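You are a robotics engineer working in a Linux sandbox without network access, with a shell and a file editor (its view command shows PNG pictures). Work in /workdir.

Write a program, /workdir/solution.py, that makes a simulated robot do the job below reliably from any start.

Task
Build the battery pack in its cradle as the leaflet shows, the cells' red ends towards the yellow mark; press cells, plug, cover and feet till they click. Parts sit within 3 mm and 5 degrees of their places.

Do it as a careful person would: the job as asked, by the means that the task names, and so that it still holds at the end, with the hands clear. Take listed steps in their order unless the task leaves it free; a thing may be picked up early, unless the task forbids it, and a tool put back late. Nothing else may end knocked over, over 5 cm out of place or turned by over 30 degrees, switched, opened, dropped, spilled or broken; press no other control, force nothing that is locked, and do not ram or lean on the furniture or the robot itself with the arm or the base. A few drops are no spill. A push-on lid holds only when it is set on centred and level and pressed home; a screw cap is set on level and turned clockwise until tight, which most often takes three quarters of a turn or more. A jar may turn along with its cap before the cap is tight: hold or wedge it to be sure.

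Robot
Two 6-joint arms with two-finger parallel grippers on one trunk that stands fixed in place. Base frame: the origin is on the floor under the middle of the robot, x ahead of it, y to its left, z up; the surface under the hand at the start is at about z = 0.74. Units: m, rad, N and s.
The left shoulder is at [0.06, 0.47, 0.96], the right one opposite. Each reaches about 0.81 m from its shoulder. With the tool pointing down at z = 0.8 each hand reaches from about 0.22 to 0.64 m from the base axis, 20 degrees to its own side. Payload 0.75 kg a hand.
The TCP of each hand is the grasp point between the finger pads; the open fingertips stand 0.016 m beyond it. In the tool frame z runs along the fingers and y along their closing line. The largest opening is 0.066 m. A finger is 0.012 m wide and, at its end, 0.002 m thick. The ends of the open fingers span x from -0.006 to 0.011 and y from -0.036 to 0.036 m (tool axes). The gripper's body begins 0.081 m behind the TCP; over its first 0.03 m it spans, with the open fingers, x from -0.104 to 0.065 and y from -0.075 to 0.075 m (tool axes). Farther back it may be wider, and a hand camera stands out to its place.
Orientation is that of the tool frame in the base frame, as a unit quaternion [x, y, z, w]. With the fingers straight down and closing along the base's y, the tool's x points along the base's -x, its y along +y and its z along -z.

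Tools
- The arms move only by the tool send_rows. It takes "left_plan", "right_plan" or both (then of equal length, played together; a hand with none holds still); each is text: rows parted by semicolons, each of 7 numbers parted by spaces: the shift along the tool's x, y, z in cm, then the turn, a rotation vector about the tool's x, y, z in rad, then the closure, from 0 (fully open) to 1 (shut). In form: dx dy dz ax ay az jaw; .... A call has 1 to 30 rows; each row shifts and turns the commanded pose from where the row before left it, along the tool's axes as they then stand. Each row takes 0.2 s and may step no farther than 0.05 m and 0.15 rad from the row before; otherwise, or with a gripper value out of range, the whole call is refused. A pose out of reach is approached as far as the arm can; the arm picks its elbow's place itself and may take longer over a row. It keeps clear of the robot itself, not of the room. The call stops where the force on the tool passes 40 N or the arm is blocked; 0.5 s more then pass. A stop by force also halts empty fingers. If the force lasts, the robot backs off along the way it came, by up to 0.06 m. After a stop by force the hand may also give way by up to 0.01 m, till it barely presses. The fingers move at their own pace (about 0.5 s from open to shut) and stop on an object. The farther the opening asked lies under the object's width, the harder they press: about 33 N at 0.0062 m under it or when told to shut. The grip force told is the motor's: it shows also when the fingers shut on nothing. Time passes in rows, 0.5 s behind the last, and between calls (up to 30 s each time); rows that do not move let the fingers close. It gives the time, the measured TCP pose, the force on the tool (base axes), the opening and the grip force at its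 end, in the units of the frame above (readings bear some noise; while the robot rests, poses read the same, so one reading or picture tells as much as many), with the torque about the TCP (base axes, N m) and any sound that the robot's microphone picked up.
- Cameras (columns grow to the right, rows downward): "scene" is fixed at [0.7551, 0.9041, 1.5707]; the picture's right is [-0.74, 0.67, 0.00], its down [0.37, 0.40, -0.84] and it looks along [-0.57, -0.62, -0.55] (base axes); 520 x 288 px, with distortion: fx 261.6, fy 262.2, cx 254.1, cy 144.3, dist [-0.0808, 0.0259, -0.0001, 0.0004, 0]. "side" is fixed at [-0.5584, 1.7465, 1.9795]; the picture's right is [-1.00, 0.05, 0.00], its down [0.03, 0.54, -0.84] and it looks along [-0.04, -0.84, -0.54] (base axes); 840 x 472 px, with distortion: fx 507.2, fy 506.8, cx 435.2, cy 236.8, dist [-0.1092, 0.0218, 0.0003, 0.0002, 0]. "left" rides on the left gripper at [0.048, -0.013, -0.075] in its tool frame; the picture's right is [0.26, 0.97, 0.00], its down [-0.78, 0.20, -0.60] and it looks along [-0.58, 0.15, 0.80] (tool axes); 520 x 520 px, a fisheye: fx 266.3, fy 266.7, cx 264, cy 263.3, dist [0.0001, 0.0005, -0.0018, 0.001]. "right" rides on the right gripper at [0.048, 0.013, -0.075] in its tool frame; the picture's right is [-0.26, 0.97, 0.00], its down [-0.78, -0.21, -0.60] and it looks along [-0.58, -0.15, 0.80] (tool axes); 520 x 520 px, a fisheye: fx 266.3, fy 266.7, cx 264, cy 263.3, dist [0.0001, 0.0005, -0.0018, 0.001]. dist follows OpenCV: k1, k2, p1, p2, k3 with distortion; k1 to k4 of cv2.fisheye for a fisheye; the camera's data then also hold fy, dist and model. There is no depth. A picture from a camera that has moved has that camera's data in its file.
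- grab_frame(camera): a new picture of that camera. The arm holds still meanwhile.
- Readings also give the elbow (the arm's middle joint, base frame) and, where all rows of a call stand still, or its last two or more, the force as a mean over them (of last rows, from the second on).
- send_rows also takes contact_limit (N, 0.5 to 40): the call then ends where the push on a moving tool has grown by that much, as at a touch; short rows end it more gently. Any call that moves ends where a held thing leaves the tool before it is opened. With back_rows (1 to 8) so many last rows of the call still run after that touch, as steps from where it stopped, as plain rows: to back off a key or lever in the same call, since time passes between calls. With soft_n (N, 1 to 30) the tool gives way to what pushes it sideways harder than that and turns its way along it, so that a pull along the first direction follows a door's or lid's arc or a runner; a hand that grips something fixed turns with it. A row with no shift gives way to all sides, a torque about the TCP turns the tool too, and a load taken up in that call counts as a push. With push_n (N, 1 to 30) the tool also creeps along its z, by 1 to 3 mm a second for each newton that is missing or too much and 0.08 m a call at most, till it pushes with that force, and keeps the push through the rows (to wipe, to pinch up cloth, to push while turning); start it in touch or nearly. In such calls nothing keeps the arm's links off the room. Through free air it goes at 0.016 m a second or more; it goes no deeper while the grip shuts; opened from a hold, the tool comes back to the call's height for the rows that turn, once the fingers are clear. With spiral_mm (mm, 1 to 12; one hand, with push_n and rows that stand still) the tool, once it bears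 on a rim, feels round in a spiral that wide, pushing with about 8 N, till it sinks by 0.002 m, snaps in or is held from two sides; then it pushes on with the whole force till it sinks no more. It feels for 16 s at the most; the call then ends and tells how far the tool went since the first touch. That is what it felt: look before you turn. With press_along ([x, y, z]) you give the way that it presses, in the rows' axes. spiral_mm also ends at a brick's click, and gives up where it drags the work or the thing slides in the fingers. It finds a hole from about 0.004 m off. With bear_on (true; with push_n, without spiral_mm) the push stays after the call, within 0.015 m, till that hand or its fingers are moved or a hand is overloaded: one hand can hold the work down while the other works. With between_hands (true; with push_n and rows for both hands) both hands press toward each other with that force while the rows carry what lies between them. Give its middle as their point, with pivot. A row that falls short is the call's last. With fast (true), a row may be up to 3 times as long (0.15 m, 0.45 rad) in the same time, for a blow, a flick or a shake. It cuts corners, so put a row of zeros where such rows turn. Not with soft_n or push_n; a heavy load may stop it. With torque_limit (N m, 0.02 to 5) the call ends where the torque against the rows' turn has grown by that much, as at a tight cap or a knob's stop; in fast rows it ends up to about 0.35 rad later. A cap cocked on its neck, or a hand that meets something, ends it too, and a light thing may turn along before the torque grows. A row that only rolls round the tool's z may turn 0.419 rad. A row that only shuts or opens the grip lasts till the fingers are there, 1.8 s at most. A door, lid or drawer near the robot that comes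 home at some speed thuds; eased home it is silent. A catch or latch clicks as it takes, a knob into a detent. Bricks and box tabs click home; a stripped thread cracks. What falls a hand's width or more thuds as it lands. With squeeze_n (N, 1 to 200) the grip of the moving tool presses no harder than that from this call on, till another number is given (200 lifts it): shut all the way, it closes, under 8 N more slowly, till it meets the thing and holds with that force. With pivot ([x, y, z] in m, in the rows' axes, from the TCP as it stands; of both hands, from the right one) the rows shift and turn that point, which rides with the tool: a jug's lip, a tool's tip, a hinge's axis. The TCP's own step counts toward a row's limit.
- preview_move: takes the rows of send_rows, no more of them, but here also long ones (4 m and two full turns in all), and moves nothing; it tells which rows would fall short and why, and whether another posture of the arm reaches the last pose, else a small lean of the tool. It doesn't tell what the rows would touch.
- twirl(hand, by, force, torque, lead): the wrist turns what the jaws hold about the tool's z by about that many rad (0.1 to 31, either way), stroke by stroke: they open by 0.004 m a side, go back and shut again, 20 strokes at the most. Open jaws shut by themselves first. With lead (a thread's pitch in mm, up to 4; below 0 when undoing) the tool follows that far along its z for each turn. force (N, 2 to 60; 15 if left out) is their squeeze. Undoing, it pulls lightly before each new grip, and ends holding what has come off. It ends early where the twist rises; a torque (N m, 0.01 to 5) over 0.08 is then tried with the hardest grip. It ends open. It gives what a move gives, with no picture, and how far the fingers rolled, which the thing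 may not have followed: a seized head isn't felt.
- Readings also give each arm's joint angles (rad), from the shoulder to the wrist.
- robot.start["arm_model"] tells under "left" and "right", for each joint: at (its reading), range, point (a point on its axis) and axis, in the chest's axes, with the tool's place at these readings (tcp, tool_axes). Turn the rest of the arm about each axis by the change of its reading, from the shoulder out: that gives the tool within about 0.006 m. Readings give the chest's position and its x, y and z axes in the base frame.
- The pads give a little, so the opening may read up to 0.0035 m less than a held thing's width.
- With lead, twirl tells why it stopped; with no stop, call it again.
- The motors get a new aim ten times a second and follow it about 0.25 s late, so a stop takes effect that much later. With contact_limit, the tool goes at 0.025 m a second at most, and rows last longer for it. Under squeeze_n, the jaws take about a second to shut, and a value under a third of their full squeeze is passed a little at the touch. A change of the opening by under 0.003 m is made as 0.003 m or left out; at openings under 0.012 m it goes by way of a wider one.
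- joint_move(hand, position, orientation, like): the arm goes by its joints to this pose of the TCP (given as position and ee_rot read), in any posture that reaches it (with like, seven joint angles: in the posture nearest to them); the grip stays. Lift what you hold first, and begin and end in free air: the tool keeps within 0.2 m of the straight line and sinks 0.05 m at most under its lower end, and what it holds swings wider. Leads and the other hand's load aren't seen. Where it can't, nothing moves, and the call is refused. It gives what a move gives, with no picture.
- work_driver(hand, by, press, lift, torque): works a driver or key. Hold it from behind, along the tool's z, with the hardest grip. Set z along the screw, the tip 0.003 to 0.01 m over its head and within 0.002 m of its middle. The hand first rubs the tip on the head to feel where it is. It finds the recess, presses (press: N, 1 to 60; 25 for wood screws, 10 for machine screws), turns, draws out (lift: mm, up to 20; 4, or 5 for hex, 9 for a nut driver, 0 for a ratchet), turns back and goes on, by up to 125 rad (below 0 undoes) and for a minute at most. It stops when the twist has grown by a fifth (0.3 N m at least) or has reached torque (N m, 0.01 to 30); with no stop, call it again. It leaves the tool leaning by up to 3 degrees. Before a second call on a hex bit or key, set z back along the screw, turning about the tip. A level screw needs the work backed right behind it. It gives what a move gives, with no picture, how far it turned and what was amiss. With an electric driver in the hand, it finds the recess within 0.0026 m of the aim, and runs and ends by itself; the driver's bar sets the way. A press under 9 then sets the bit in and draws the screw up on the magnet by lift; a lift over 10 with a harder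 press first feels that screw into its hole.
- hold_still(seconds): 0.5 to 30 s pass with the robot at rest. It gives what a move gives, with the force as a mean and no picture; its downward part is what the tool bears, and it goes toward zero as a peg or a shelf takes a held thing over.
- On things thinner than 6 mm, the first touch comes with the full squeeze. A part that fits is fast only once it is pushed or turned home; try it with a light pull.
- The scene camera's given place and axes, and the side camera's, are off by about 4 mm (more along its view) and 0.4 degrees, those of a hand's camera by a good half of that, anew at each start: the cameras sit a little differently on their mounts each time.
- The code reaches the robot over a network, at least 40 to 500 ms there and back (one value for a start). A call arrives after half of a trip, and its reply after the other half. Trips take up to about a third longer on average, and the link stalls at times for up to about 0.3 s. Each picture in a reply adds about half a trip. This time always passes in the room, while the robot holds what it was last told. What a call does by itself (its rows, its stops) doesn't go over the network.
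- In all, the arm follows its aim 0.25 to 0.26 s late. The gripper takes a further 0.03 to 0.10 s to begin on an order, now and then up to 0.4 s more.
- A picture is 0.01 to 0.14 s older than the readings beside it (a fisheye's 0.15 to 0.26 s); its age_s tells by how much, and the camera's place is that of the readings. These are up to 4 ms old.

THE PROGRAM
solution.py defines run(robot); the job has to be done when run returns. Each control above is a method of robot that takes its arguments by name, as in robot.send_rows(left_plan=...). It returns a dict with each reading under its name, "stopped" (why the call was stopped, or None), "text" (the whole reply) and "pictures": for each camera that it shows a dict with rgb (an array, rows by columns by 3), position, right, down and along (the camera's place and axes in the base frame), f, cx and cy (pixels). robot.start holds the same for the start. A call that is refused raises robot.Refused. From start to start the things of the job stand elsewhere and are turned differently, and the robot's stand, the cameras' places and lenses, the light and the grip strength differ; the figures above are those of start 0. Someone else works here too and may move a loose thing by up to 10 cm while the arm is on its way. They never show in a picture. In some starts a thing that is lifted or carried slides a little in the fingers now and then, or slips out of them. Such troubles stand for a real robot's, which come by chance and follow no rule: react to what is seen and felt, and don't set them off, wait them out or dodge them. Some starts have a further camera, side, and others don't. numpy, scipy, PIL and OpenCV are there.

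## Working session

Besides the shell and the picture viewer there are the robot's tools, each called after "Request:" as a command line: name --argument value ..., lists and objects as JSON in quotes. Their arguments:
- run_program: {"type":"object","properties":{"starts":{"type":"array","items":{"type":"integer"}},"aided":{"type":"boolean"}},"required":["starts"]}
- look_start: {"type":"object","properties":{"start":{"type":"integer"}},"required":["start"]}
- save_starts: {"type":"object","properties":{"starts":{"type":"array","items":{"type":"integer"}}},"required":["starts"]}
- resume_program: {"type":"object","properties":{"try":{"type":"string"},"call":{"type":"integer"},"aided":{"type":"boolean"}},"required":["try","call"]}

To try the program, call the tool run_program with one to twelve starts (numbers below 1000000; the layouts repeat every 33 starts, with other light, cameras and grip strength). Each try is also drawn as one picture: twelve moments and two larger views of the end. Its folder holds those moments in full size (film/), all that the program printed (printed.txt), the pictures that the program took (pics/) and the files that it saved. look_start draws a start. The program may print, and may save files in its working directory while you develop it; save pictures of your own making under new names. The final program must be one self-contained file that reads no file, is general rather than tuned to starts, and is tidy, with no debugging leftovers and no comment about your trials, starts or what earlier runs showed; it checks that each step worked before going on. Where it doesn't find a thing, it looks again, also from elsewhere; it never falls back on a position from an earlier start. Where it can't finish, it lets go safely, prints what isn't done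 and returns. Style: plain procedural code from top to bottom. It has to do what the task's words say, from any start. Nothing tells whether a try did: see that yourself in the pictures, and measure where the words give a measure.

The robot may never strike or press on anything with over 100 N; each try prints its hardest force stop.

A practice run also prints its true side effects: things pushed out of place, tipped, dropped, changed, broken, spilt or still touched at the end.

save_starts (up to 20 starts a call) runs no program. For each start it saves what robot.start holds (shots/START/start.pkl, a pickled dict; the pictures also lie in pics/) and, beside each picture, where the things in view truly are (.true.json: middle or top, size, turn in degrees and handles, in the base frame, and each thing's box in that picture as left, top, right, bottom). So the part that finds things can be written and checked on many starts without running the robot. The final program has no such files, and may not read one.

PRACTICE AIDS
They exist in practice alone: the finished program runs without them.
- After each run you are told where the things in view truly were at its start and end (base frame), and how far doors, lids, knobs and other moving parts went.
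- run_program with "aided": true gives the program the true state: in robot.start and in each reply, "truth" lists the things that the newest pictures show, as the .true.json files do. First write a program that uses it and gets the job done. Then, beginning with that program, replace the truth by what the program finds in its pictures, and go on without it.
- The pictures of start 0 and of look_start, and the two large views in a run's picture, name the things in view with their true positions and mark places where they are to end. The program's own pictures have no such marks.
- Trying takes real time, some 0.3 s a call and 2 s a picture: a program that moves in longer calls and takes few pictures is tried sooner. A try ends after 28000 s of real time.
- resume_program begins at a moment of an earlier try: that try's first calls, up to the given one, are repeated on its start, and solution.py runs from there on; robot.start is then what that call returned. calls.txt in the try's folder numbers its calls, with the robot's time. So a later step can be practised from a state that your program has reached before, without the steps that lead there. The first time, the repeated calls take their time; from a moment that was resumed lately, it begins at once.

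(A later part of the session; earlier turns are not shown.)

```bash
cd /workdir && cat src/f_plan.py src/z_run.py dev/trace.py
```

```text
# ---------------------------------------------------------------- planning grasps

TIP = MM * np.array([[8.7, 0, 16.8], [0, 0, 15.4]])  # the corners of a fingertip


# Points on the hand's body, on the camera's stalk, on the bracket opposite to it and on the wrist.
BODY = MM * np.array([(x, y, z) for x in (-40, -20, 0, 20, 40) for y in np.linspace(-75, 75, 9) for z in (-78, -111)]
                     + [(x, y, z) for x in (50, 66) for y in (-26, -9, 9, 26) for z in (-64, -90)]
                     + [(x, y, z) for x, z in ((-60, -88), (-82, -81), (-104, -84), (-122, -115), (-100, -150)) for y in (-30, -10, 10, 30)]
                     + [(x, y, z) for x in (-40, 0, 40) for y in (-40, 0, 40) for z in (-160, -200, -235)])


def finger_points(width):
    """Points on the fingers at that opening, in the tool frame."""
    fingers = []
    for back in (0, 2, 4, 7, 10, 14, 19, 25, 32, 40, 50, 60):
        near, far, out = 8.7 + 0.1 * back, -0.29 * back, 2 + 0.78 * back
        rim = np.array([(far, 0), (far, 2 + 0.1 * back), (near - 8, out), (near, out), (near, 0), (far, 0)])
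        fingers += [(*(a + (b - a) * t), 16.3 - back) for a, b in zip(rim, rim[1:]) for t in (0, 0.33, 0.67)]
    fingers = MM * np.array(fingers) + [0, width / 2, 0]
    return np.vstack([fingers, fingers * [1, -1, 1]])


def grasp(turn, pitch, along, lowest, softness=1.0):
    """The tool in a thing's frame: turned about z and leaning between its fingers by these degrees,
    its tips so many mm along the thing and their lowest corner at that height. With a small softness (m),
    it is that corner which lies there, rather than the tips' middle."""
    R = rz(turn * DEG) @ ry(pitch * DEG) @ DOWN
    tip = TIP @ R.T
    middle = np.average(tip, 0, np.exp(-tip[:, 2] / softness))
    return pose(R, np.array([along, 0, lowest]) * MM - [*middle[:2], tip[:, 2].min()])


def grasps(turns, pitches, alongs, lowest, softness=1.0):
    return [grasp(turn, pitch, along, lowest, softness) for turn in turns for pitch in pitches for along in alongs]


PITCHES = range(-42, 37, 6)
GRASPS = {
    'shell': grasps((0, 180), PITCHES, range(-75, 76, 15), 1.5),
    'cover': grasps((0, 180), PITCHES, range(-75, 76, 15), 4),
    'cell': grasps((0, 180), PITCHES, (-10, -5, 0, 5, 10), -3.5),
    'board': grasps((0, 180), PITCHES, (-30, -15, 0, 15, 30), 13),
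    'plug': [pose(ry(a * DEG) @ rz(turn * DEG) @ DOWN) @ shift(-0.004, 0, -0.012) for a in range(-180, 180, 6) for turn in (0, 180)]
    + [pose(ry(a * DEG) @ rz(np.pi / 2)) @ G for a in (0, 90, 180, 270) for G in grasps((0, 180), PITCHES, (0,), -3)],
    'foot': grasps((0, 180, 90, 270), PITCHES, (0,), 7),
}
GRASPS = {kind: np.array(poses) for kind, poses in GRASPS.items()}
SIZE = {'shell': (238, 58, 18), 'cover': (220, 58, 16), 'cell': (65, 18, 18), 'board': (124, 2, 18), 'plug': (16, 40, 20),
        'foot': (24, 14, 12)}
LEEWAY = 0.011  # by how much the fingers open beyond a thing to take it


def thickness(kind, G):
    """How thick the thing is between the fingers, for a grasp G."""
    return SIZE[kind][np.abs(G[:3, 1]).argmax()] * MM


def widened(heights, size):
    return cv2.dilate(heights, cv2.getStructuringElement(cv2.MORPH_ELLIPSE, (size, size)))


def terrain(*but):
    """The height map, widened a little and a lot."""
    heights = height_map(*but)
    return [widened(heights, size) for size in (3, 9, 25)]


def sinking(heights, poses, points):
    """For each pose, how deep the lowest of its points lies under the map."""
    moved = (points @ poses[:, :3, :3].transpose(0, 2, 1) + poses[:, None, :3, 3] - MAP[0, 0]).astype(np.float32)
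    u, v = (np.clip(moved[..., i] / MM + 0.5, 0, heights.shape[1 - i] - 1).astype(int) for i in (0, 1))
    return (heights[v, u] - moved[..., 2]).max(1)


def reach_cost(hand, poses):
    """Infinite for poses out of reach; grows with the tool's lean, a flat view and towards the arm's limits."""
    wrist, room = wrist_of(hand, poses), slack(hand, poses)
    distance = np.linalg.norm(wrist, axis=1)
    heading = np.arctan2(wrist[:, 1], wrist[:, 0])
    dip = np.arctan2(-wrist[:, 2], np.hypot(wrist[:, 0], wrist[:, 1])) + np.arccos(np.clip(distance / (UPPER_ARM + FOREARM), 0, 1))
    forearm = np.stack([np.cos(heading) * np.cos(dip), np.sin(heading) * np.cos(dip), -np.sin(dip)], 1)
    local = np.einsum('nij,ni->nj', poses[:, :3, :3], forearm)
    roll = np.abs(np.arctan2(local[:, 1], -local[:, 0]))
    lean = np.arccos(np.clip(-poses[:, 2, 2], -1, 1))
    cost = 0.6 * (lean / (30 * DEG)) ** 2 + np.clip((0.016 - room) / 0.009, 0, None) ** 2 + np.clip((roll - 2.5) / 0.3, 0, None) ** 2
    cost += np.clip((np.arccos(-poses[:, 2, :3] @ MOUNT[hand][:3, 2]) - 45 * DEG) / (16 * DEG), 0, None) ** 2
    good = (room > 0.003) & (distance > 0.24) & (local[:, 2] < 0.88) & (roll < 2.8) & (lean < 50 * DEG)
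    doubtful = good & (poses[:, 0, 3] < TRUNK[0] + 0.24)
    body = BODY @ poses[doubtful][:, :3:2, :3].transpose(0, 2, 1) + poses[doubtful][:, None, :3:2, 3]
    good[doubtful] = ~(body < TRUNK).all(2).any(1)
    return np.where(good, cost, np.inf)


def touch_cost(maps, poses, width):
    """Grows with how near the gripper, at that opening, comes to anything."""
    fingers = finger_points(min(width, WIDEST))
    deep = lambda heights, points, margin, most: np.clip((sinking(heights, poses, points) + margin) / MM, 0, most)
    return (0.8 * deep(maps[0], fingers, 0, 15) + 0.15 * deep(maps[1], fingers, 0, 15)
            + 0.4 * deep(maps[1], BODY, 0.004, 30) + 0.08 * deep(maps[2], BODY, 0.015, 30))


def variants(kind, X, rolls, either_way):
    """The poses that stand for the same place."""
    if kind == 'cell':
        return [X @ pose(rx(roll * DEG)) for roll in rolls]
    return [X, X @ pose(rz(np.pi))] if either_way and kind in ('cover', 'board', 'foot') else [X]


def stand_costs(hand, kind, places, maps, leeway):
    """For each grasp, the least cost of holding the thing at one of the places, and which place that is."""
    G = GRASPS[kind]
    poses = (np.array(places)[:, None] @ G).reshape(-1, 4, 4)
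    cost = reach_cost(hand, poses)
    widths = np.tile([thickness(kind, g) for g in G], len(places)) if maps else []
    for width in np.unique(widths):
        chosen = np.isfinite(cost) & (widths == width)
        if chosen.any():
            cost[chosen] += touch_cost(maps, poses[chosen], width + leeway)
    cost = cost.reshape(len(places), -1)
    return cost.min(0), cost.argmin(0)


PICK_ROLLS = (0, -12, 12, -24, 24, -32, 32, -38, 38, -44, 44)
SEAT_ROLLS = (0, -7, 7, -14, 14, -21, 21)


def pick_costs(kind, X, maps):
    """For each hand: the cost of each grasp on a thing at X, and the thing's pose that goes with it."""
    tips = (GRASPS[kind] @ [*TIP.mean(0), 1])[:, 0]
    off_centre = (tips / (0.022 if kind == 'cell' else 0.045)) ** 2
    picks, places = {}, np.array(variants(kind, X, PICK_ROLLS, False))
    if kind == 'cell':  # the bench stops the lower finger early; the upper one rolls the cell towards it
        places = np.array([shift(*X[:3, 1] * -0.006 * np.sin(roll * DEG)) @ V for roll, V in zip(PICK_ROLLS, places)])
    for hand in HANDS:
        cost, which = stand_costs(hand, kind, places, maps, LEEWAY)
        picks[hand] = cost + off_centre, places[which]
    for hand, failed in S['failed']:
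        alike = np.abs(picks[hand][1] @ GRASPS[kind] - failed) @ [0.02, 0.02, 0.02, 1] < 0.015
        picks[hand][0][alike.all(1)] += 3
    return picks


def put_costs(kind, places, maps, weight=1.0):
    costs = {hand: stand_costs(hand, kind, places, maps, 0.003) for hand in HANDS}
    return {hand: (weight * cost, np.array(places)[which]) for hand, (cost, which) in costs.items()}


def best_move(kind, picks, puts):
    """The cheapest way to take a thing from one place to the other with one grasp."""
    hand = min(HANDS, key=lambda hand: (picks[hand][0] + puts[hand][0]).min())
    total = picks[hand][0] + puts[hand][0]
    i = total.argmin()
    return {'cost': total[i], 'hand': hand, 'grasp': GRASPS[kind][i], 'from': picks[hand][1][i], 'to': puts[hand][1][i]}


def resting(kind, X, x, y, yaw):
    """The pose of a thing that lies like X, at that spot on the bench."""
    R = rz(yaw - yaw_of(X @ pose(rz(np.pi / 2)))) @ X[:3, :3] if kind == 'plug' else rz(yaw)
    low = 0.009 if kind == 'cell' else -(corners(SOLIDS[kind][0]) @ R.T)[:, 2].min()
    return pose(R, (x, y, TABLE + low))


def free_places(kind, heights):
    """Some hundred places on the bare bench with room for the thing and the fingers: (x, y, yaw, room) each."""
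    room = cv2.distanceTransform(np.uint8(S['bare'] & (heights < MM)), cv2.DIST_L2, 3) * MM
    length, width = np.array(SIZE[kind][1::-1] if kind == 'plug' else SIZE[kind][:2]) * MM
    spots = MAP[::15, ::15].reshape(-1, 3)
    spots = spots[(np.hypot(spots[:, 0] - 0.06, np.abs(spots[:, 1]) - 0.47) < 0.66) & (room[::15, ::15].ravel() > 0.03)]
    places = []
    for yaw in np.arange(0, 360, 15) * DEG:
        spine = np.linspace(-1, 1, 9)[:, None] * (length - width) / 2 * rz(yaw + np.pi / 2 * (kind == 'plug'))[:2, 0]
        least = sample(room, (spots[:, None, :2] + spine - MAP[0, 0, :2]) / MM).min(1) - width / 2
        places += [(x, y, yaw, margin) for (x, y, _), margin in zip(spots, least) if margin > (0.012 if width > 0.05 else 0.022)]
    return np.random.default_rng(len(S['failed'])).permutation(places)[:700]


def plug_turns(kind, X):
    """The turns about its length that bring a plug one quarter nearer to standing."""
    angle = np.arctan2(X[2, 0], X[2, 2])
    if kind != 'plug' or abs(angle) < 45 * DEG:
        return []
    return [np.sign(angle) * np.pi / 2] if abs(angle) < 135 * DEG else [np.pi / 2, -np.pi / 2]


def onward_cost(kind, rest, seat_puts, maps):
    """What it costs to bring a thing on from the bench."""
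    picks = pick_costs(kind, rest, maps)
    costs = [picks[hand][0][(rest @ pose(ry(turn)) @ GRASPS[kind])[:, 2, 2] < -np.cos(56 * DEG)].min()
             for turn in plug_turns(kind, rest) for hand in HANDS]
    return min(costs) + 10 if costs else best_move(kind, picks, seat_puts)['cost']


def plan_detour(thing, picks, seat_puts, maps, turn):
    """The cheapest move to a spot on the bench, from where the thing goes on; a plug is turned on the way."""
    kind, X = thing['kind'], thing['pose'] @ pose(ry(turn))

    def judge(rest, room, maps):
        places = variants(kind, rest, (0, -12, 12, -24, 24), False)
        if turn:  # set down on its edge, a plug falls the last bit by itself
            places = [resting(kind, rest @ pose(ry(-0.2 * turn)), *rest[:2, 3], yaw_of(rest @ pose(rz(np.pi / 2))))]
        first = best_move(kind, picks, put_costs(kind, places, maps))
        then = min(onward_cost(kind, rest, seat_puts, maps), 40) if np.isfinite(first['cost']) else 0
        way = np.linalg.norm(rest[:2, 3] - X[:2, 3]) + 0.5 * np.linalg.norm(rest[:2, 3] - S['cradle'][:2, 3])
        return dict(first, cost=first['cost'] + then + 2 * way + 0.03 / room, rest=rest, room=room, spot=True)

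    rough = [judge(resting(kind, X, x, y, yaw), room, None) for x, y, yaw, room in free_places(kind, maps[0])]
    fine = [judge(plan['rest'], plan['room'], maps) for plan in sorted(rough, key=lambda plan: plan['cost'])[:25]]
    return min(fine, key=lambda plan: plan['cost'], default={'cost': np.inf})


def plan_seating(things, seats, park=False):
    """The best next move that brings one of the things towards one of the seats, or off the cradle."""
    kind = things[0]['kind']
    maps = terrain()
    puts = [put_costs(kind, variants(kind, seat, SEAT_ROLLS, True), maps, 1.5) for seat in seats]
    plans, starts = [], []
    for thing in things:
        picks = pick_costs(kind, thing['pose'], terrain(thing))
        starts.append((min(picks[hand][0].min() for hand in HANDS), thing, picks))
        plans += [dict(best_move(kind, picks, put), thing=thing, seat=i, spot=False) for i, put in enumerate(puts) if not park]
    ease = [min(put[hand][0].min() for hand in HANDS) for put in puts]
    best = min(plans, key=lambda plan: plan['cost'] - ease[plan['seat']], default={'cost': np.inf, 'seat': 0, 'spot': False})
    if best['cost'] - ease[best['seat']] > 5:
        _, thing, picks = min(starts, key=lambda start: start[0])
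        for turn in plug_turns(kind, thing['pose']) + [0.0]:
            if turn or best['cost'] > 12 or not best['spot']:
                detour = plan_detour(thing, picks, puts[best['seat']], terrain(thing), turn)
                if detour['cost'] + 2 < best['cost']:
                    best = dict(detour, thing=thing, seat=best['seat'])
    return best


def cheapest(options, maps, width):
    """Of the poses for each hand, the hand and pose that cost least, with that cost."""
    best = (np.inf, None, None)
    for hand, poses in options.items():
        if len(poses):
            cost = reach_cost(hand, np.array(poses)) + touch_cost(maps, np.array(poses), width)
            best = min(best, (cost.min(), hand, poses[cost.argmin()]), key=lambda option: option[0])
    return best


# ---------------------------------------------------------------- the seats, in the shell's frame

FAR_ROW = [shift(x, 0.0145, 0.0127) for x in (-0.07, 0, 0.07)]
NEAR_ROW = [shift(x, -0.0145, 0.0127) for x in (-0.07, 0, 0.07)]
BOARD_SEAT = shift(z=0.003)
PLUG_SEAT = shift(0.1195, 0, 0.0135)
COVER_SEAT = shift(z=0.008)
FOOT_SEATS = [COVER_SEAT @ shift(x, 0, 0.0162) for x in (-0.078, 0.078)]
SHELL_SEAT = shift(-0.009)  # in the cradle's frame


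def in_the_way(thing):
    """Whether a loose thing lies where the shell has to go."""
    line = apply(inv(S['cradle']) @ thing['pose'], np.linspace(-1, 1, 9)[:, None] * [SOLIDS[thing['kind']][0][1] * MM, 0, 0])
    return (np.abs(line[:, :2]) < (0.135, 0.05)).all(1).any()


# ---------------------------------------------------------------- the job

def begin(robot):
    S.clear()
    S.update(robot=robot, reading=dict(robot.start), sightings=[], failed=[], clicks=0, slipped=False, goal={}, cradle=lying(0, 0, CRADLE_TOP, 0))
    for key in ('offsets', 'mount'):
        S[key] = {hand: np.zeros(6) for hand in HANDS}
    S['aim'] = {hand: read_pose(hand) for hand in HANDS}
    S['band'] = {hand: BAND.copy() for hand in HANDS}
    S['jaw'] = {hand: WIDEST for hand in HANDS}
    for hand in HANDS:
        anchor(hand)


def get_ready():
    """Calibrates the arms and finds the things; tells whether the cradle was found."""
    pictures = overview()
    if not find_cradle(pictures):
        return False
    refine_calibration()
    S['things'] = [{'kind': 'cradle', 'pose': S['cradle'], 'placed': True}]
    survey(pictures)
    return True


def clear_cradle():
    """Parks the cells that lie on the cradle, and those that the pack would put out of reach."""
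    far = lambda cell: min(np.linalg.norm((cell['pose'][:3, 3] - shoulder(hand))[:2]) for hand in HANDS) > 0.69
    for _ in range(10):
        cells = [cell for cell in known('cell', False) if in_the_way(cell)] or [cell for cell in known('cell', False) if far(cell)]
        if not cells:
            return True
        plan = plan_seating(cells, [seat_frame('shell') @ SHELL_SEAT @ FAR_ROW[1]], park=True)
        if np.isfinite(plan['cost']) and take(plan):
            set_down(plan)
    return False


def install(kind, seats):
    """Brings things of that kind into all the seats; tells whether that has worked."""
    seats = list(seats)
    for _ in range(2 * len(seats) + 10):
        if not known(kind, False) or kind == 'plug' and not inspect(known(kind)[0]):
            look_around()
            continue
        loose = known(kind, False)
        plan = plan_seating([thing for thing in loose if in_the_way(thing)] or loose, [seat_frame(kind) @ seat for seat in seats])
        if not np.isfinite(plan['cost']):
            look_around()
        elif take(plan):
            if plan['spot']:
                set_down(plan)
            elif put_in(plan, seats[plan['seat']]):
                seats.pop(plan['seat'])
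        if not seats:
            return True
    return False


def run(robot):
    begin(robot)
    if not get_ready():
        print('Nothing is done: the cradle was not found.')
        return
    clear_cradle()
    for kind, seats in (('shell', [SHELL_SEAT]), ('cell', FAR_ROW), ('cell', NEAR_ROW), ('board', [BOARD_SEAT]),
                        ('plug', [PLUG_SEAT]), ('cover', [COVER_SEAT]), ('foot', FOOT_SEATS)):
        if not install(kind, seats):
            print('Not done: the', kind, 'and what comes after it.')
            break
    for hand in HANDS:
        go_to_rest(hand)


import pickle, time, traceback
np.set_printoptions(linewidth=200, suppress=True, precision=1)
LOG, FITS, TRUTH, EVENTS, CUR = [], [], [], [], {}
NOTES = open('notes.txt', 'w')
def note(*a):
    print(f"[{S['reading']['t']:.0f}|{len(LOG) - 1}]", *a, file=NOTES, flush=True)
    if a[0] in ('PUT', 'SURVEY', 'TIPS', '  STOP', 'ANCHOR'): EVENTS.append({'PUT': lambda: a[1][:2] + '+-'[not a[2]], 'SURVEY': lambda: 'S' + a[1], 'TIPS': lambda: 'tips' + '+-'[not a[1]], '  STOP': lambda: 'slip' if 'left the' in a[1] else 'STOP', 'ANCHOR': lambda: 'anchor'}[a[0]]())
_look = look
def look(hand):
    raw = S['robot'].grab_frame(camera=hand)
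    p = prepare(hand, raw['pictures'][hand], opening(hand))
    p['index'] = len(LOG)
    LOG.append({k: v for k, v in p.items() if k not in ('smooth', 'free', 'rgb')})
    LOG[-1].update(t=S['reading']['t'], truth=raw.get('truth'), things=[dict(t) for t in S.get('things', [])])
    return p
_fit = fit
def fit(pictures, shape, start, spread, boxes=(), *a, **k):
    r = _fit(pictures, shape, start, spread, boxes, *a, **k)
    o = shape(apply(inv(r['pose']), eye(pictures[0])[:3, 3])).astype(np.float32) if len(pictures) == 1 else None
    FITS.append(dict(r, pics=[p.get('index') for p in pictures], outline=o, start=start, spread=spread, boxes=boxes))
    return r
def six(M): return untwist(M) * [1000, 1000, 1000, 1 / DEG, 1 / DEG, 1 / DEG]
def lean(M): return int(np.degrees(np.arccos(min(1, -M[2, 2]))))
_plan = plan_seating
def plan_seating(things, seats, park=False):
    p = _plan(things, seats, park)
    if np.isfinite(p['cost']):
        note('PLAN', things[0]['kind'], p['hand'], 'spot' if p['spot'] else f"seat{p['seat']}", f"cost {p['cost']:.1f} lean", lean(p['from'] @ p['grasp']), lean(p['to'] @ p['grasp']), 'from', p['from'][:3, 3] * 1000, 'to', p['to'][:3, 3] * 1000)
    else: note('PLAN', things[0]['kind'], 'none')
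    return p
_track = track
def track(picture, thing):
    before = thing['pose']; n = len(FITS)
    ok = _track(picture, thing)
    r = max(FITS[n:], key=lambda r: r['count'])
    note(' track', ok, six(inv(before) @ r['pose']), r['count'], f"{r['share']:.2f}")
    return ok
_grip = measure_grip
def measure_grip(picture, thing):
    before = thing['grip']; n = len(FITS)
    ok = _grip(picture, thing)
    note(' grip', ok, six(inv(before) @ thing['grip']), [(f['count'], round(float(f['share']), 2)) for f in FITS[n:]], f"w {picture['opening'] * 1000:.1f}")
    return ok
_station = measure_station
def measure_station(picture, kind, held=None):
    n = len(FITS); before = seat_frame(kind)
    r = _station(picture, kind, held)
    CUR['station'] = r
    note(' station', six(inv(before) @ r), 'play', six(inv(before) @ seat_frame(kind))[[0, 1, 5]], [(f['count'], round(float(f['share']), 2)) for f in FITS[n:]])
    return r
_settle = settle
def settle(hand, goal, *a, **k):
    r = _settle(hand, goal, *a, **k)
    e = tool(hand) @ inv(goal)
    note(' settle', (tool(hand)[:3, 3] - goal[:3, 3]) * 1000, rotvec(e[:3, :3]) / DEG)
    return r
_send = send
def send(paths, **options):
    r = _send(paths, **options)
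    if r['stopped']: note('  FELT' if 'push_n' in options else '  STOP', r['stopped'][:170])
    for line in r['text'].split('\n'):
        if not line.startswith(('t:', 'left', 'right', 'chest', 'stopped', 'stops so')) and 'stops so far' not in line: note('  SAID', line[:150])
    return r
_push = push
def push(hand, force, *a, **k):
    r = _push(hand, force, *a, **k)
    if CUR.get('seat') is not None:
        t = CUR['plan']['thing']; F = inv(CUR['station'])
        at = (tool(hand) @ t['grip'])[:3, 3] if opening(hand) > 0.005 or t['kind'] == 'board' else apply(tool(hand), TIP.mean(0))
        note('  push', -force[2], (apply(F, at) - CUR['seat'][:3, 3]) * 1000, r[hand + '_wrist_force'][2])
    return r
_take = take
def take(plan):
    CUR['plan'] = plan; CUR['seat'] = None
    r = _take(plan)
    note('TAKE', r, apply(inv(plan['thing']['grip']), TIP).round(4).ravel() * 1000 if r else '')
    return r
_lower = lower_into_seat
def lower_into_seat(hand, thing, seat):
    CUR['seat'] = seat; c = S['clicks']
    r = _lower(hand, thing, seat); note('LOWER', r, 'clicks', S['clicks'] - c); return r
_feel = feel_round
def feel_round(hand):
    _feel(hand); t = CUR['plan']['thing']; EVENTS.append('spiral')
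    note('  push', 'spiral', (apply(inv(CUR['station']), (tool(hand) @ t['grip'])[:3, 3]) - CUR['seat'][:3, 3]) * 1000, 0)
_offset = offset_from_seat
def offset_from_seat(*a):
    r = _offset(*a); note(' offset', None if r is None else six(r), FITS[-1]['count'], f"{FITS[-1]['share']:.2f}"); return r
_tips = press_with_fingertips
def press_with_fingertips(*a):
    r = _tips(*a); note('TIPS', r); return r
_put = put_in
def put_in(plan, seat):
    r = _put(plan, seat); note('PUT', plan['thing']['kind'], r)
    CUR['bad'] = CUR.get('bad', 0) + (not r)
    if CUR['bad'] > 4: raise Exception('too many bad puts')
    return r
MOVES = []
_learn = learn_friction
def learn_friction(hand):
    goal, lead = S['goal'][hand]
    MOVES.append(dict(hand=hand, t=S['reading']['t'], goal=goal, lead=lead, aim=joints(hand, S['aim'][hand]), read=read_joints(hand), band=S['band'][hand].copy(), w=opening(hand), jaw=S['jaw'][hand]))
    _learn(hand)
_anchor = anchor
def anchor(hand):
    if LOG: note('ANCHOR', hand, tool(hand)[:3, 3] * 1000)
    _anchor(hand)
_inspect = inspect
def inspect(thing):
    r = _inspect(thing); note('INSPECT', r, [t['pose'][2, :3] for t in known(thing['kind'])]); return r
_survey = survey
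def survey(pictures):
    _survey(pictures)
    note('SURVEY', ''.join(str(len(known(k))) for k in COUNT))
    CUR['surveys'] = CUR.get('surveys', 0) + 1
    if CUR['surveys'] > 7: raise Exception('too many surveys')
_run = run
def run(robot):
    try: _run(robot)
    except Exception: traceback.print_exc(file=__import__('sys').stdout)
    finally:
        keep = {k: S[k] for k in S if k not in ('robot', 'reading')}
        pickle.dump(dict(pics=LOG, fits=FITS, S=keep, moves=MOVES), open('log.pkl', 'wb'))
        print(' '.join(EVENTS), 'cpu', round(time.process_time()))
```

```bash
cd /workdir && cat src/g_act.py
```

```text
# ---------------------------------------------------------------- moving about

def underside(kind):
    """Points along the lower and upper rims of a thing."""
    low, high = np.reshape(SOLIDS[kind][0], (3, 2)).T * MM
    return np.array([(x, y, z) for x in np.linspace(low[0], high[0], int((high[0] - low[0]) / 0.012) + 2)
                     for y in np.linspace(low[1], high[1], 3) for z in (low[2], high[2])])


def travel(hand, goal, held=None):
    """Goes to the pose, no higher than is needed to pass over everything; tells whether it got there."""
    points = np.vstack([finger_points(max(opening(hand), S['jaw'][hand])), BODY])
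    if held:
        points = np.vstack([points, apply(held['grip'], underside(held['kind']))])
    path = np.array([tool(hand)] + route(hand, tool(hand), goal, 0.015))
    heights = widened(np.maximum(height_map(held), np.clip(2 * S['strangers'], 0.012, 0.135)), 25)
    z = path[:, 2, 3] + np.clip(sinking(heights, path, points) + 0.018, 0, None)
    z = np.maximum.reduce([z, np.r_[z[1:], 0], np.r_[0, z[:-1]]])
    z = np.minimum(np.maximum.accumulate(z), np.maximum.accumulate(z[::-1])[::-1])
    raised = [pulled_in(hand, shift(z=height - M[2, 3]) @ M) for M, height in zip(path, z)]
    first, last = (raised[:1] * 2 * int(z[0] - path[0, 2, 3] > 0.004)), (raised[-1:] * int(z[-1] - goal[2, 3] > 0.004))
    return move(hand, *first, *raised[1:-1][::1 if held else 2], *last * 2, goal)


def carry(hand, goal, thing):
    """Travels with the thing, going higher if the arm is stopped; tells whether the fingers still hold it."""
    if not travel(hand, goal, thing) and holds(hand, thing):
        rise(hand, 0.04)
        travel(hand, goal, thing)
    return holds(hand, thing)


def settle(hand, goal, across, height, pace=0.012, free=True):
    """Moves straight to the pose and tries again while the tool misses it by more than across or height."""
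    for _ in range(5):
        if not move(hand, goal, pace=pace, free=free):
            return False
        miss = (tool(hand) - goal)[:3, 3]
        if np.hypot(miss[0], miss[1]) < across and abs(miss[2]) < height:
            break
    return True


def rise(hand, height):
    return move(hand, pulled_in(hand, shift(z=height) @ tool(hand)), pace=0.012, free=False)


def go_to_rest(hand):
    S['jaw'][hand] = WIDEST
    if np.linalg.norm(tool(hand)[:3, 3] - rest_pose(hand)[:3, 3]) > 0.03 and not travel(hand, rest_pose(hand)):
        rise(hand, 0.08)
        travel(hand, rest_pose(hand))


def look_around():
    """Finds all loose things anew."""
    for hand in HANDS:
        go_to_rest(hand)
    survey(overview())
    move_both({hand: [rest_pose(hand)] for hand in HANDS})


# ---------------------------------------------------------------- measuring from close by

def close_views(point, count):
    """Pictures of the point from near by and from different sides."""
    options = {hand: [view_pose(hand, point, distance, yaw * DEG, tilt) for distance in (0.16, 0.22) for yaw in range(0, 360, 30)
                      for tilt in (0, 16)] for hand in HANDS}
    options = {hand: [M for M in poses if M is not None] for hand, poses in options.items()}
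    pictures, maps = [], terrain()
    for _ in range(count):
        cost, hand, M = cheapest(options, maps, WIDEST)
        if cost > 8:
            break
        go_to_rest(OTHER[hand])
        S['jaw'][hand] = WIDEST
        travel(hand, M)
        pictures.append(look(hand))
        options = {hand: [other for other in options[hand] if np.linalg.norm(((other - M) @ mount(hand))[:2, 3]) > 0.05]}
    return pictures


def inspect(thing):
    """Finds a small thing anew from near by; tells whether it is there."""
    kind, point = thing['kind'], thing['pose'][:3, 3]
    pictures = close_views(point, 2)
    if pictures:
        S['things'] = [one for one in S['things'] if one is not thing]
        count = len(S['things'])
        find(pictures, kind, point[:2], (0.06, 0.06))
        return len(S['things']) > count
    return True


def track(picture, thing):
    """Measures a resting thing anew; tells whether it is about where it was thought to be."""
    kind, boxes, start = thing['kind'], others(thing), thing['pose']
    height, lean = 0.0012, 0.03 if kind == 'cell' else 0.01
    if kind == 'foot' and start[2, 3] < TABLE + 0.003:  # its outline tells little about its height
        height, start = 0.0003, shift(z=TABLE - start[2, 3]) @ start
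    result = refit([picture], kind, start, 0.002, height, lean, boxes)
    if result['share'] < 0.7:
        start = scan(picture, SHAPES[kind], start, 0.009, 10 * DEG, boxes)
        result = clearly_better(result, refit([picture], kind, start, 0.003, height, lean, boxes))
    if result['share'] < (0.4 if kind == 'foot' else 0.5) or result['count'] < 14:
        return False
    thing['pose'] = result['pose']
    return True


def clearly_better(usual, other):
    return other if other['count'] > 1.15 * usual['count'] + 3 else usual


def squeezed(grip):
    """The pose in the tool frame that a thing takes when the fingers shut on it."""
    axis = np.abs(grip[1, :3]).argmax()
    side = grip[:3, axis] * np.sign(grip[1, axis])
    turn = rot(np.cross(side, [0, 1, 0]))
    at_tips = apply(inv(grip), TIP.mean(0)) * (np.arange(3) != axis)
    return pose(turn @ grip[:3, :3], TIP.mean(0) - turn @ grip[:3, :3] @ at_tips)


def measure_grip(picture, thing):
    """Measures how the thing lies between the fingers; tells whether it is seen there."""
    kind, frame = thing['kind'], true_pose(picture['hand'], picture['tool'])
    closing = np.abs(thing['grip'][1, :3]) > 0.7
    usual = HELD_SHAPES.get(kind, [SHAPES[kind]])
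    results = []
    for shapes, slide, turn, radii in ((usual + SHADED_SHAPES.get(kind, []), 0.0008, 1 * DEG, (5, 3, 2, 2)),
                                       (usual, 0.005, 8 * DEG, (16, 12, 9, 7, 5, 3, 2, 2))):
        spread = np.r_[np.where(closing, 0.0005, slide), np.where(closing, turn, 1 * DEG)]
        if kind == 'cell':
            spread[3] = 1e-5
        if kind == 'foot':  # its outline tells little about how deep it sits between the fingers, or how it leans
            spread[np.abs(thing['grip'][2, :3]).argmax()], spread[3:] = 0.0002, 0.5 * DEG
        fits = [fit([picture], shape, frame @ thing['grip'], spread, radii=radii) for shape in shapes]
        results.append(max(fits, key=lambda result: result['count']))
    result = clearly_better(*results)
    if result['share'] < 0.45 or result['count'] < 10:
        return False
    thing['grip'] = inv(frame) @ result['pose']
    return True


def seat_frame(kind):
    """The frame in which the seats for that kind are given."""
    return known('cradle' if kind == 'shell' else 'shell')[0]['pose']


def measure_station(picture, kind, held=None):
    """Where this picture has that frame. It also keeps track of the shell's play in the cradle."""
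    cradle, = known('cradle')
    frame = true_pose(picture['hand'], picture['tool'])
    boxes = [bulk(dict(held, pose=frame @ held['grip']), 1.5 * MM)] if held else []
    boxes += others(held, cradle, *known('cover', True))
    pack = [bulk(thing, MM) for thing in known('shell', True) + known('cover', True)]
    good = lambda result: result['share'] > 0.45 and result['count'] > 25
    spread = np.array([0.0008] * 3 + [0.004] * 3)
    plate = fit([picture], cradle_shape, cradle['pose'], spread, boxes + pack, (5, 3, 2, 2))
    change = plate['pose'] @ inv(cradle['pose']) if good(plate) else np.eye(4)
    if kind == 'shell':
        return change @ cradle['pose']
    start = change @ seat_frame(kind)
    result = fit([picture], SHAPES['closed pack' if known('cover', True) else 'shell'], start,
                 [0.0009, 0.0006, 0.0002, 0.001, 0.001, 0.004], boxes, (6, 4, 3, 2, 2))
    if not good(result):
        return start
    sure = good(plate) * (1 - np.diag(np.linalg.inv(plate['info'] + np.diag(spread ** -2))) / spread ** 2)
    x, y, _, _, _, turn = untwist(inv(start) @ result['pose']) * sure
    play = seat_frame(kind) @ lying(x, y, 0, turn) @ inv(seat_frame(kind))
    play = lying(*play[:2, 3], 0, turn)
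    for thing in S['things']:
        if thing['placed'] and thing is not cradle:
            thing['pose'] = play @ thing['pose']
    return result['pose']


def offset_from_seat(picture, thing, seat):
    """The thing's pose relative to its seat, or None if it is not seen near there."""
    kind = thing['kind']
    station = measure_station(picture, kind)
    start = station @ (seat if kind == 'board' else inv(seat_frame(kind)) @ thing['pose'])
    height, lean = (0.0007, 0.02) if kind in ('foot', 'board') else (0.003, 0.05)
    result = refit([picture], kind, upright(start) if kind == 'cell' else start, 0.003, height, lean, others(thing, *known('cradle')))
    if result['share'] < 0.4 or result['count'] < 12:
        return None
    return min((inv(X) @ result['pose'] for X in variants(kind, station @ seat, (0,), True)), key=lambda X: -X[0, 0])


# ---------------------------------------------------------------- taking and putting

def holds(hand, thing):
    width = thickness(thing['kind'], inv(thing['grip']))
    return not S['slipped'] and width - 0.005 < opening(hand) < width + 0.004


def let_go(hand, thing):
    relax(hand)
    thing['pose'] = tool(hand) @ thing['grip']
    set_jaw(hand, thickness(thing['kind'], inv(thing['grip'])) + 0.004)
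    rise(hand, 0.02)
    S['jaw'][hand] = WIDEST
    rise(hand, 0.025)


def take(plan):
    """Picks the thing up as planned; tells whether the hand holds it."""
    hand, thing, G = plan['hand'], plan['thing'], plan['grasp']
    kind, planned = thing['kind'], thing['pose']
    in_thing = inv(planned) @ plan['from'] @ G
    go_to_rest(OTHER[hand])
    S['jaw'][hand] = WIDEST
    there = travel(hand, shift(z=0.06) @ planned @ in_thing)
    for height in (0.03, 0.018):
        if not there or not track(look(hand), thing):
            return start_over(hand, planned @ in_thing)
        miss = untwist(inv(planned) @ thing['pose'])
        if np.linalg.norm(miss[:3]) > 0.01 or np.linalg.norm(miss[3:]) > 12 * DEG:
            return False
        goal = thing['pose'] @ in_thing
        if height < 0.02:
            S['jaw'][hand] = min(thickness(kind, G) + LEEWAY, WIDEST)
        there = settle(hand, shift(z=height) @ goal, 0.0013 if height < 0.02 else 0.01, 0.01)
    if not there or not settle(hand, goal, 0.003, 0.0013, 0.006, False):
        return start_over(hand, goal)
    if kind == 'cell' and abs(goal[2, 1]) > 0.34:  # the lower finger has to stay on the bench while it closes
        push(hand, np.array([0, 0, -2.0]), 2, 0.002)
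        set_jaw(hand, 0.023)
        push(hand, np.array([0, 0, -2.0]), 2, 0.002)
    set_jaw(hand, 0)
    at_pick, S['slipped'] = tool(hand), False
    thing['grip'] = squeezed(inv(at_pick) @ goal @ inv(G))
    if holds(hand, thing) and rise(hand, 0.03):
        if measure_grip(look(hand), thing) or kind == 'foot':  # a foot may not stand out against the bench
            return True
        move(hand, at_pick, pace=0.007, free=False)
    let_go(hand, thing)
    return start_over(hand, goal)


def start_over(hand, grasp_pose):
    """Notes that a grasp has failed and looks at everything again."""
    S['failed'].append((hand, grasp_pose))
    rise(hand, 0.03)
    look_around()
    return False


def set_down(plan):
    """Puts the held thing on a free spot of the bench."""
    hand, thing = plan['hand'], plan['thing']
    goal = lambda height: shift(z=height) @ plan['to'] @ inv(thing['grip'])
    if carry(hand, goal(0.025), thing):
        measure_grip(look(hand), thing)
        move(hand, goal(0.008))
        move(hand, goal(0), pace=0.004, free=False)
        push(hand, np.array([0, 0, -2.0]), 2, 0.001)
    let_go(hand, thing)
    thing['pose'] = plan['rest']
    if S['slipped'] or not track(look(hand), thing) and thing['kind'] != 'plug':
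        look_around()


# How high over its seat a thing is still free, where it begins to bear, under which height it is
# surely past the seat's rim, and under which it is as good as home.
MOUTH = {'shell': 0.011, 'cell': 0.016, 'board': 0.015, 'plug': 0.009, 'cover': 0.012, 'foot': 0.008}
BEARS = {'shell': 0.0, 'cell': 0.004, 'board': 0.002, 'plug': 0.002, 'cover': 0.003, 'foot': 0.002}
ENTERED = {'shell': 0.0022, 'cell': 0.008, 'board': 0.0055, 'plug': 0.0045, 'cover': 0.0034, 'foot': 0.0028}
HOME = {'shell': 0.0012, 'cell': 0.003, 'board': 0.0055, 'plug': 0.003, 'cover': 0.0025, 'foot': 0.0012}
TOP = {'cell': 9, 'plug': 10, 'cover': 16, 'foot': 12}  # mm over its origin; only these kinds click


def press(hand, forces, clicks):
    """Bears down with each force in turn, till more than so many clicks have been heard."""
    for force in forces:
        if S['clicks'] > clicks or push(hand, np.array([0, 0, -force]), 3, 0.0015)['stopped']:
            break


def press_with_fingertips(thing, place):
    """Presses on the top of a thing that lies loose in its seat; tells whether it is home."""
    kind, clicks, heights = thing['kind'], S['clicks'], []
    for along in {'cover': (0, -45, 45), 'cell': (0, -12, 12)}.get(kind, (0, 0)):
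        poses = grasps((0, 180) if kind == 'cell' else (0, 90, 180, 270), PITCHES, (along,), TOP[kind] + 5, 0.7 * MM)
        cost, hand, goal = cheapest(dict.fromkeys(HANDS, list(place @ np.array(poses))), terrain(thing), 0)
        if cost > 10:
            continue
        go_to_rest(OTHER[hand])
        S['jaw'][hand] = 0
        if travel(hand, shift(z=0.02) @ goal) and settle(hand, shift(z=0.004) @ goal, 0.001, 0.003):
            move(hand, shift(z=-0.002) @ goal, pace=0.003, free=False)
            press(hand, (4, 10, 16, 21, 26), clicks)
            heights.append(tool(hand)[2, 3] - goal[2, 3] + 0.005)
            relax(hand)
        rise(hand, 0.03)
        if S['clicks'] > clicks:
            return True
    return max(np.abs(heights), default=1) < 0.002


def lower_into_seat(hand, thing, seat):
    """Brings the held thing down into the seat and presses it; tells whether it has gone in."""
    kind, clicks = thing['kind'], S['clicks']
    goal = lambda height: shift(z=height) @ place @ inv(thing['grip'])
    offset = lambda: (tool(hand) @ thing['grip'] - place)[:3, 3]
    within = lambda height, across: S['clicks'] > clicks or offset()[2] < height and np.hypot(*offset()[:2]) < across
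    for height, across in ((MOUTH[kind] + 0.003, 0.003), (MOUTH[kind], 0.0008)):
        picture = look(hand)
        measure_grip(picture, thing)
        place = measure_station(picture, kind, thing) @ seat
        settle(hand, goal(height), across, 0.003)
        if not holds(hand, thing):
            return False
    move(hand, goal(BEARS[kind]), pace=0.003, free=False)
    for last in (False, True):
        press(hand, (3, 8), clicks)
        if kind in TOP and offset()[2] < ENTERED[kind]:
            press(hand, (14, 20), clicks)
        if last or within(HOME[kind], 0.0016 if kind == 'shell' else 0.003) or not holds(hand, thing):
            break
        feel_round(hand)
    entered = within((HOME if kind == 'foot' else ENTERED)[kind], 0.003)
    if not entered or kind == 'board':  # the board drops the last bit, as the fingers cannot open between the cells
        relax(hand)
        rise(hand, max((0.004 if entered else MOUTH[kind] + 0.004) - offset()[2], 0))
    return entered


def put_in(plan, seat):
    """Brings the held thing into its seat and presses it home; tells whether it sits there."""
    hand, thing = plan['hand'], plan['thing']
    kind, clicks, entered = thing['kind'], S['clicks'], False
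    as_held = inv(seat_frame(kind)) @ plan['to']
    carry(hand, shift(z=MOUTH[kind] + 0.018) @ plan['to'] @ inv(thing['grip']), thing)
    for _ in range(8 if kind == 'board' else 4):
        entered = entered or holds(hand, thing) and lower_into_seat(hand, thing, as_held)
    if not entered and holds(hand, thing):
        set_down(dict(plan, to=plan['from'], rest=thing['pose']))
        return False
    let_go(hand, thing)
    if kind == 'shell' and entered:
        move(hand, view_pose(hand, plan['to'][:3, 3], 0.17, yaw_of(plan['to']) + np.pi / 2 * SIDE[hand]))
    offset = offset_from_seat(look(hand), thing, seat) if entered else None
    if S['clicks'] == clicks:
        if offset is None:
            look_around()
            return False
        thing['pose'] = seat_frame(kind) @ seat @ offset
        if np.abs(offset[:2, 3]).max() > (0.004 if kind in ('cell', 'cover') else 0.0027) or abs(yaw_of(offset)) > 5 * DEG:
            return False
        if offset[2, 3] > {'shell': 0.0025, 'cover': 0.0045}.get(kind, 0.01):
            return False
        if kind in TOP and not press_with_fingertips(thing, seat_frame(kind) @ seat):
            return False
    thing.update(pose=seat_frame(kind) @ seat @ (lying(*offset[:2, 3], 0, yaw_of(offset)) if kind == 'shell' else np.eye(4)), placed=True)
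    return True
```

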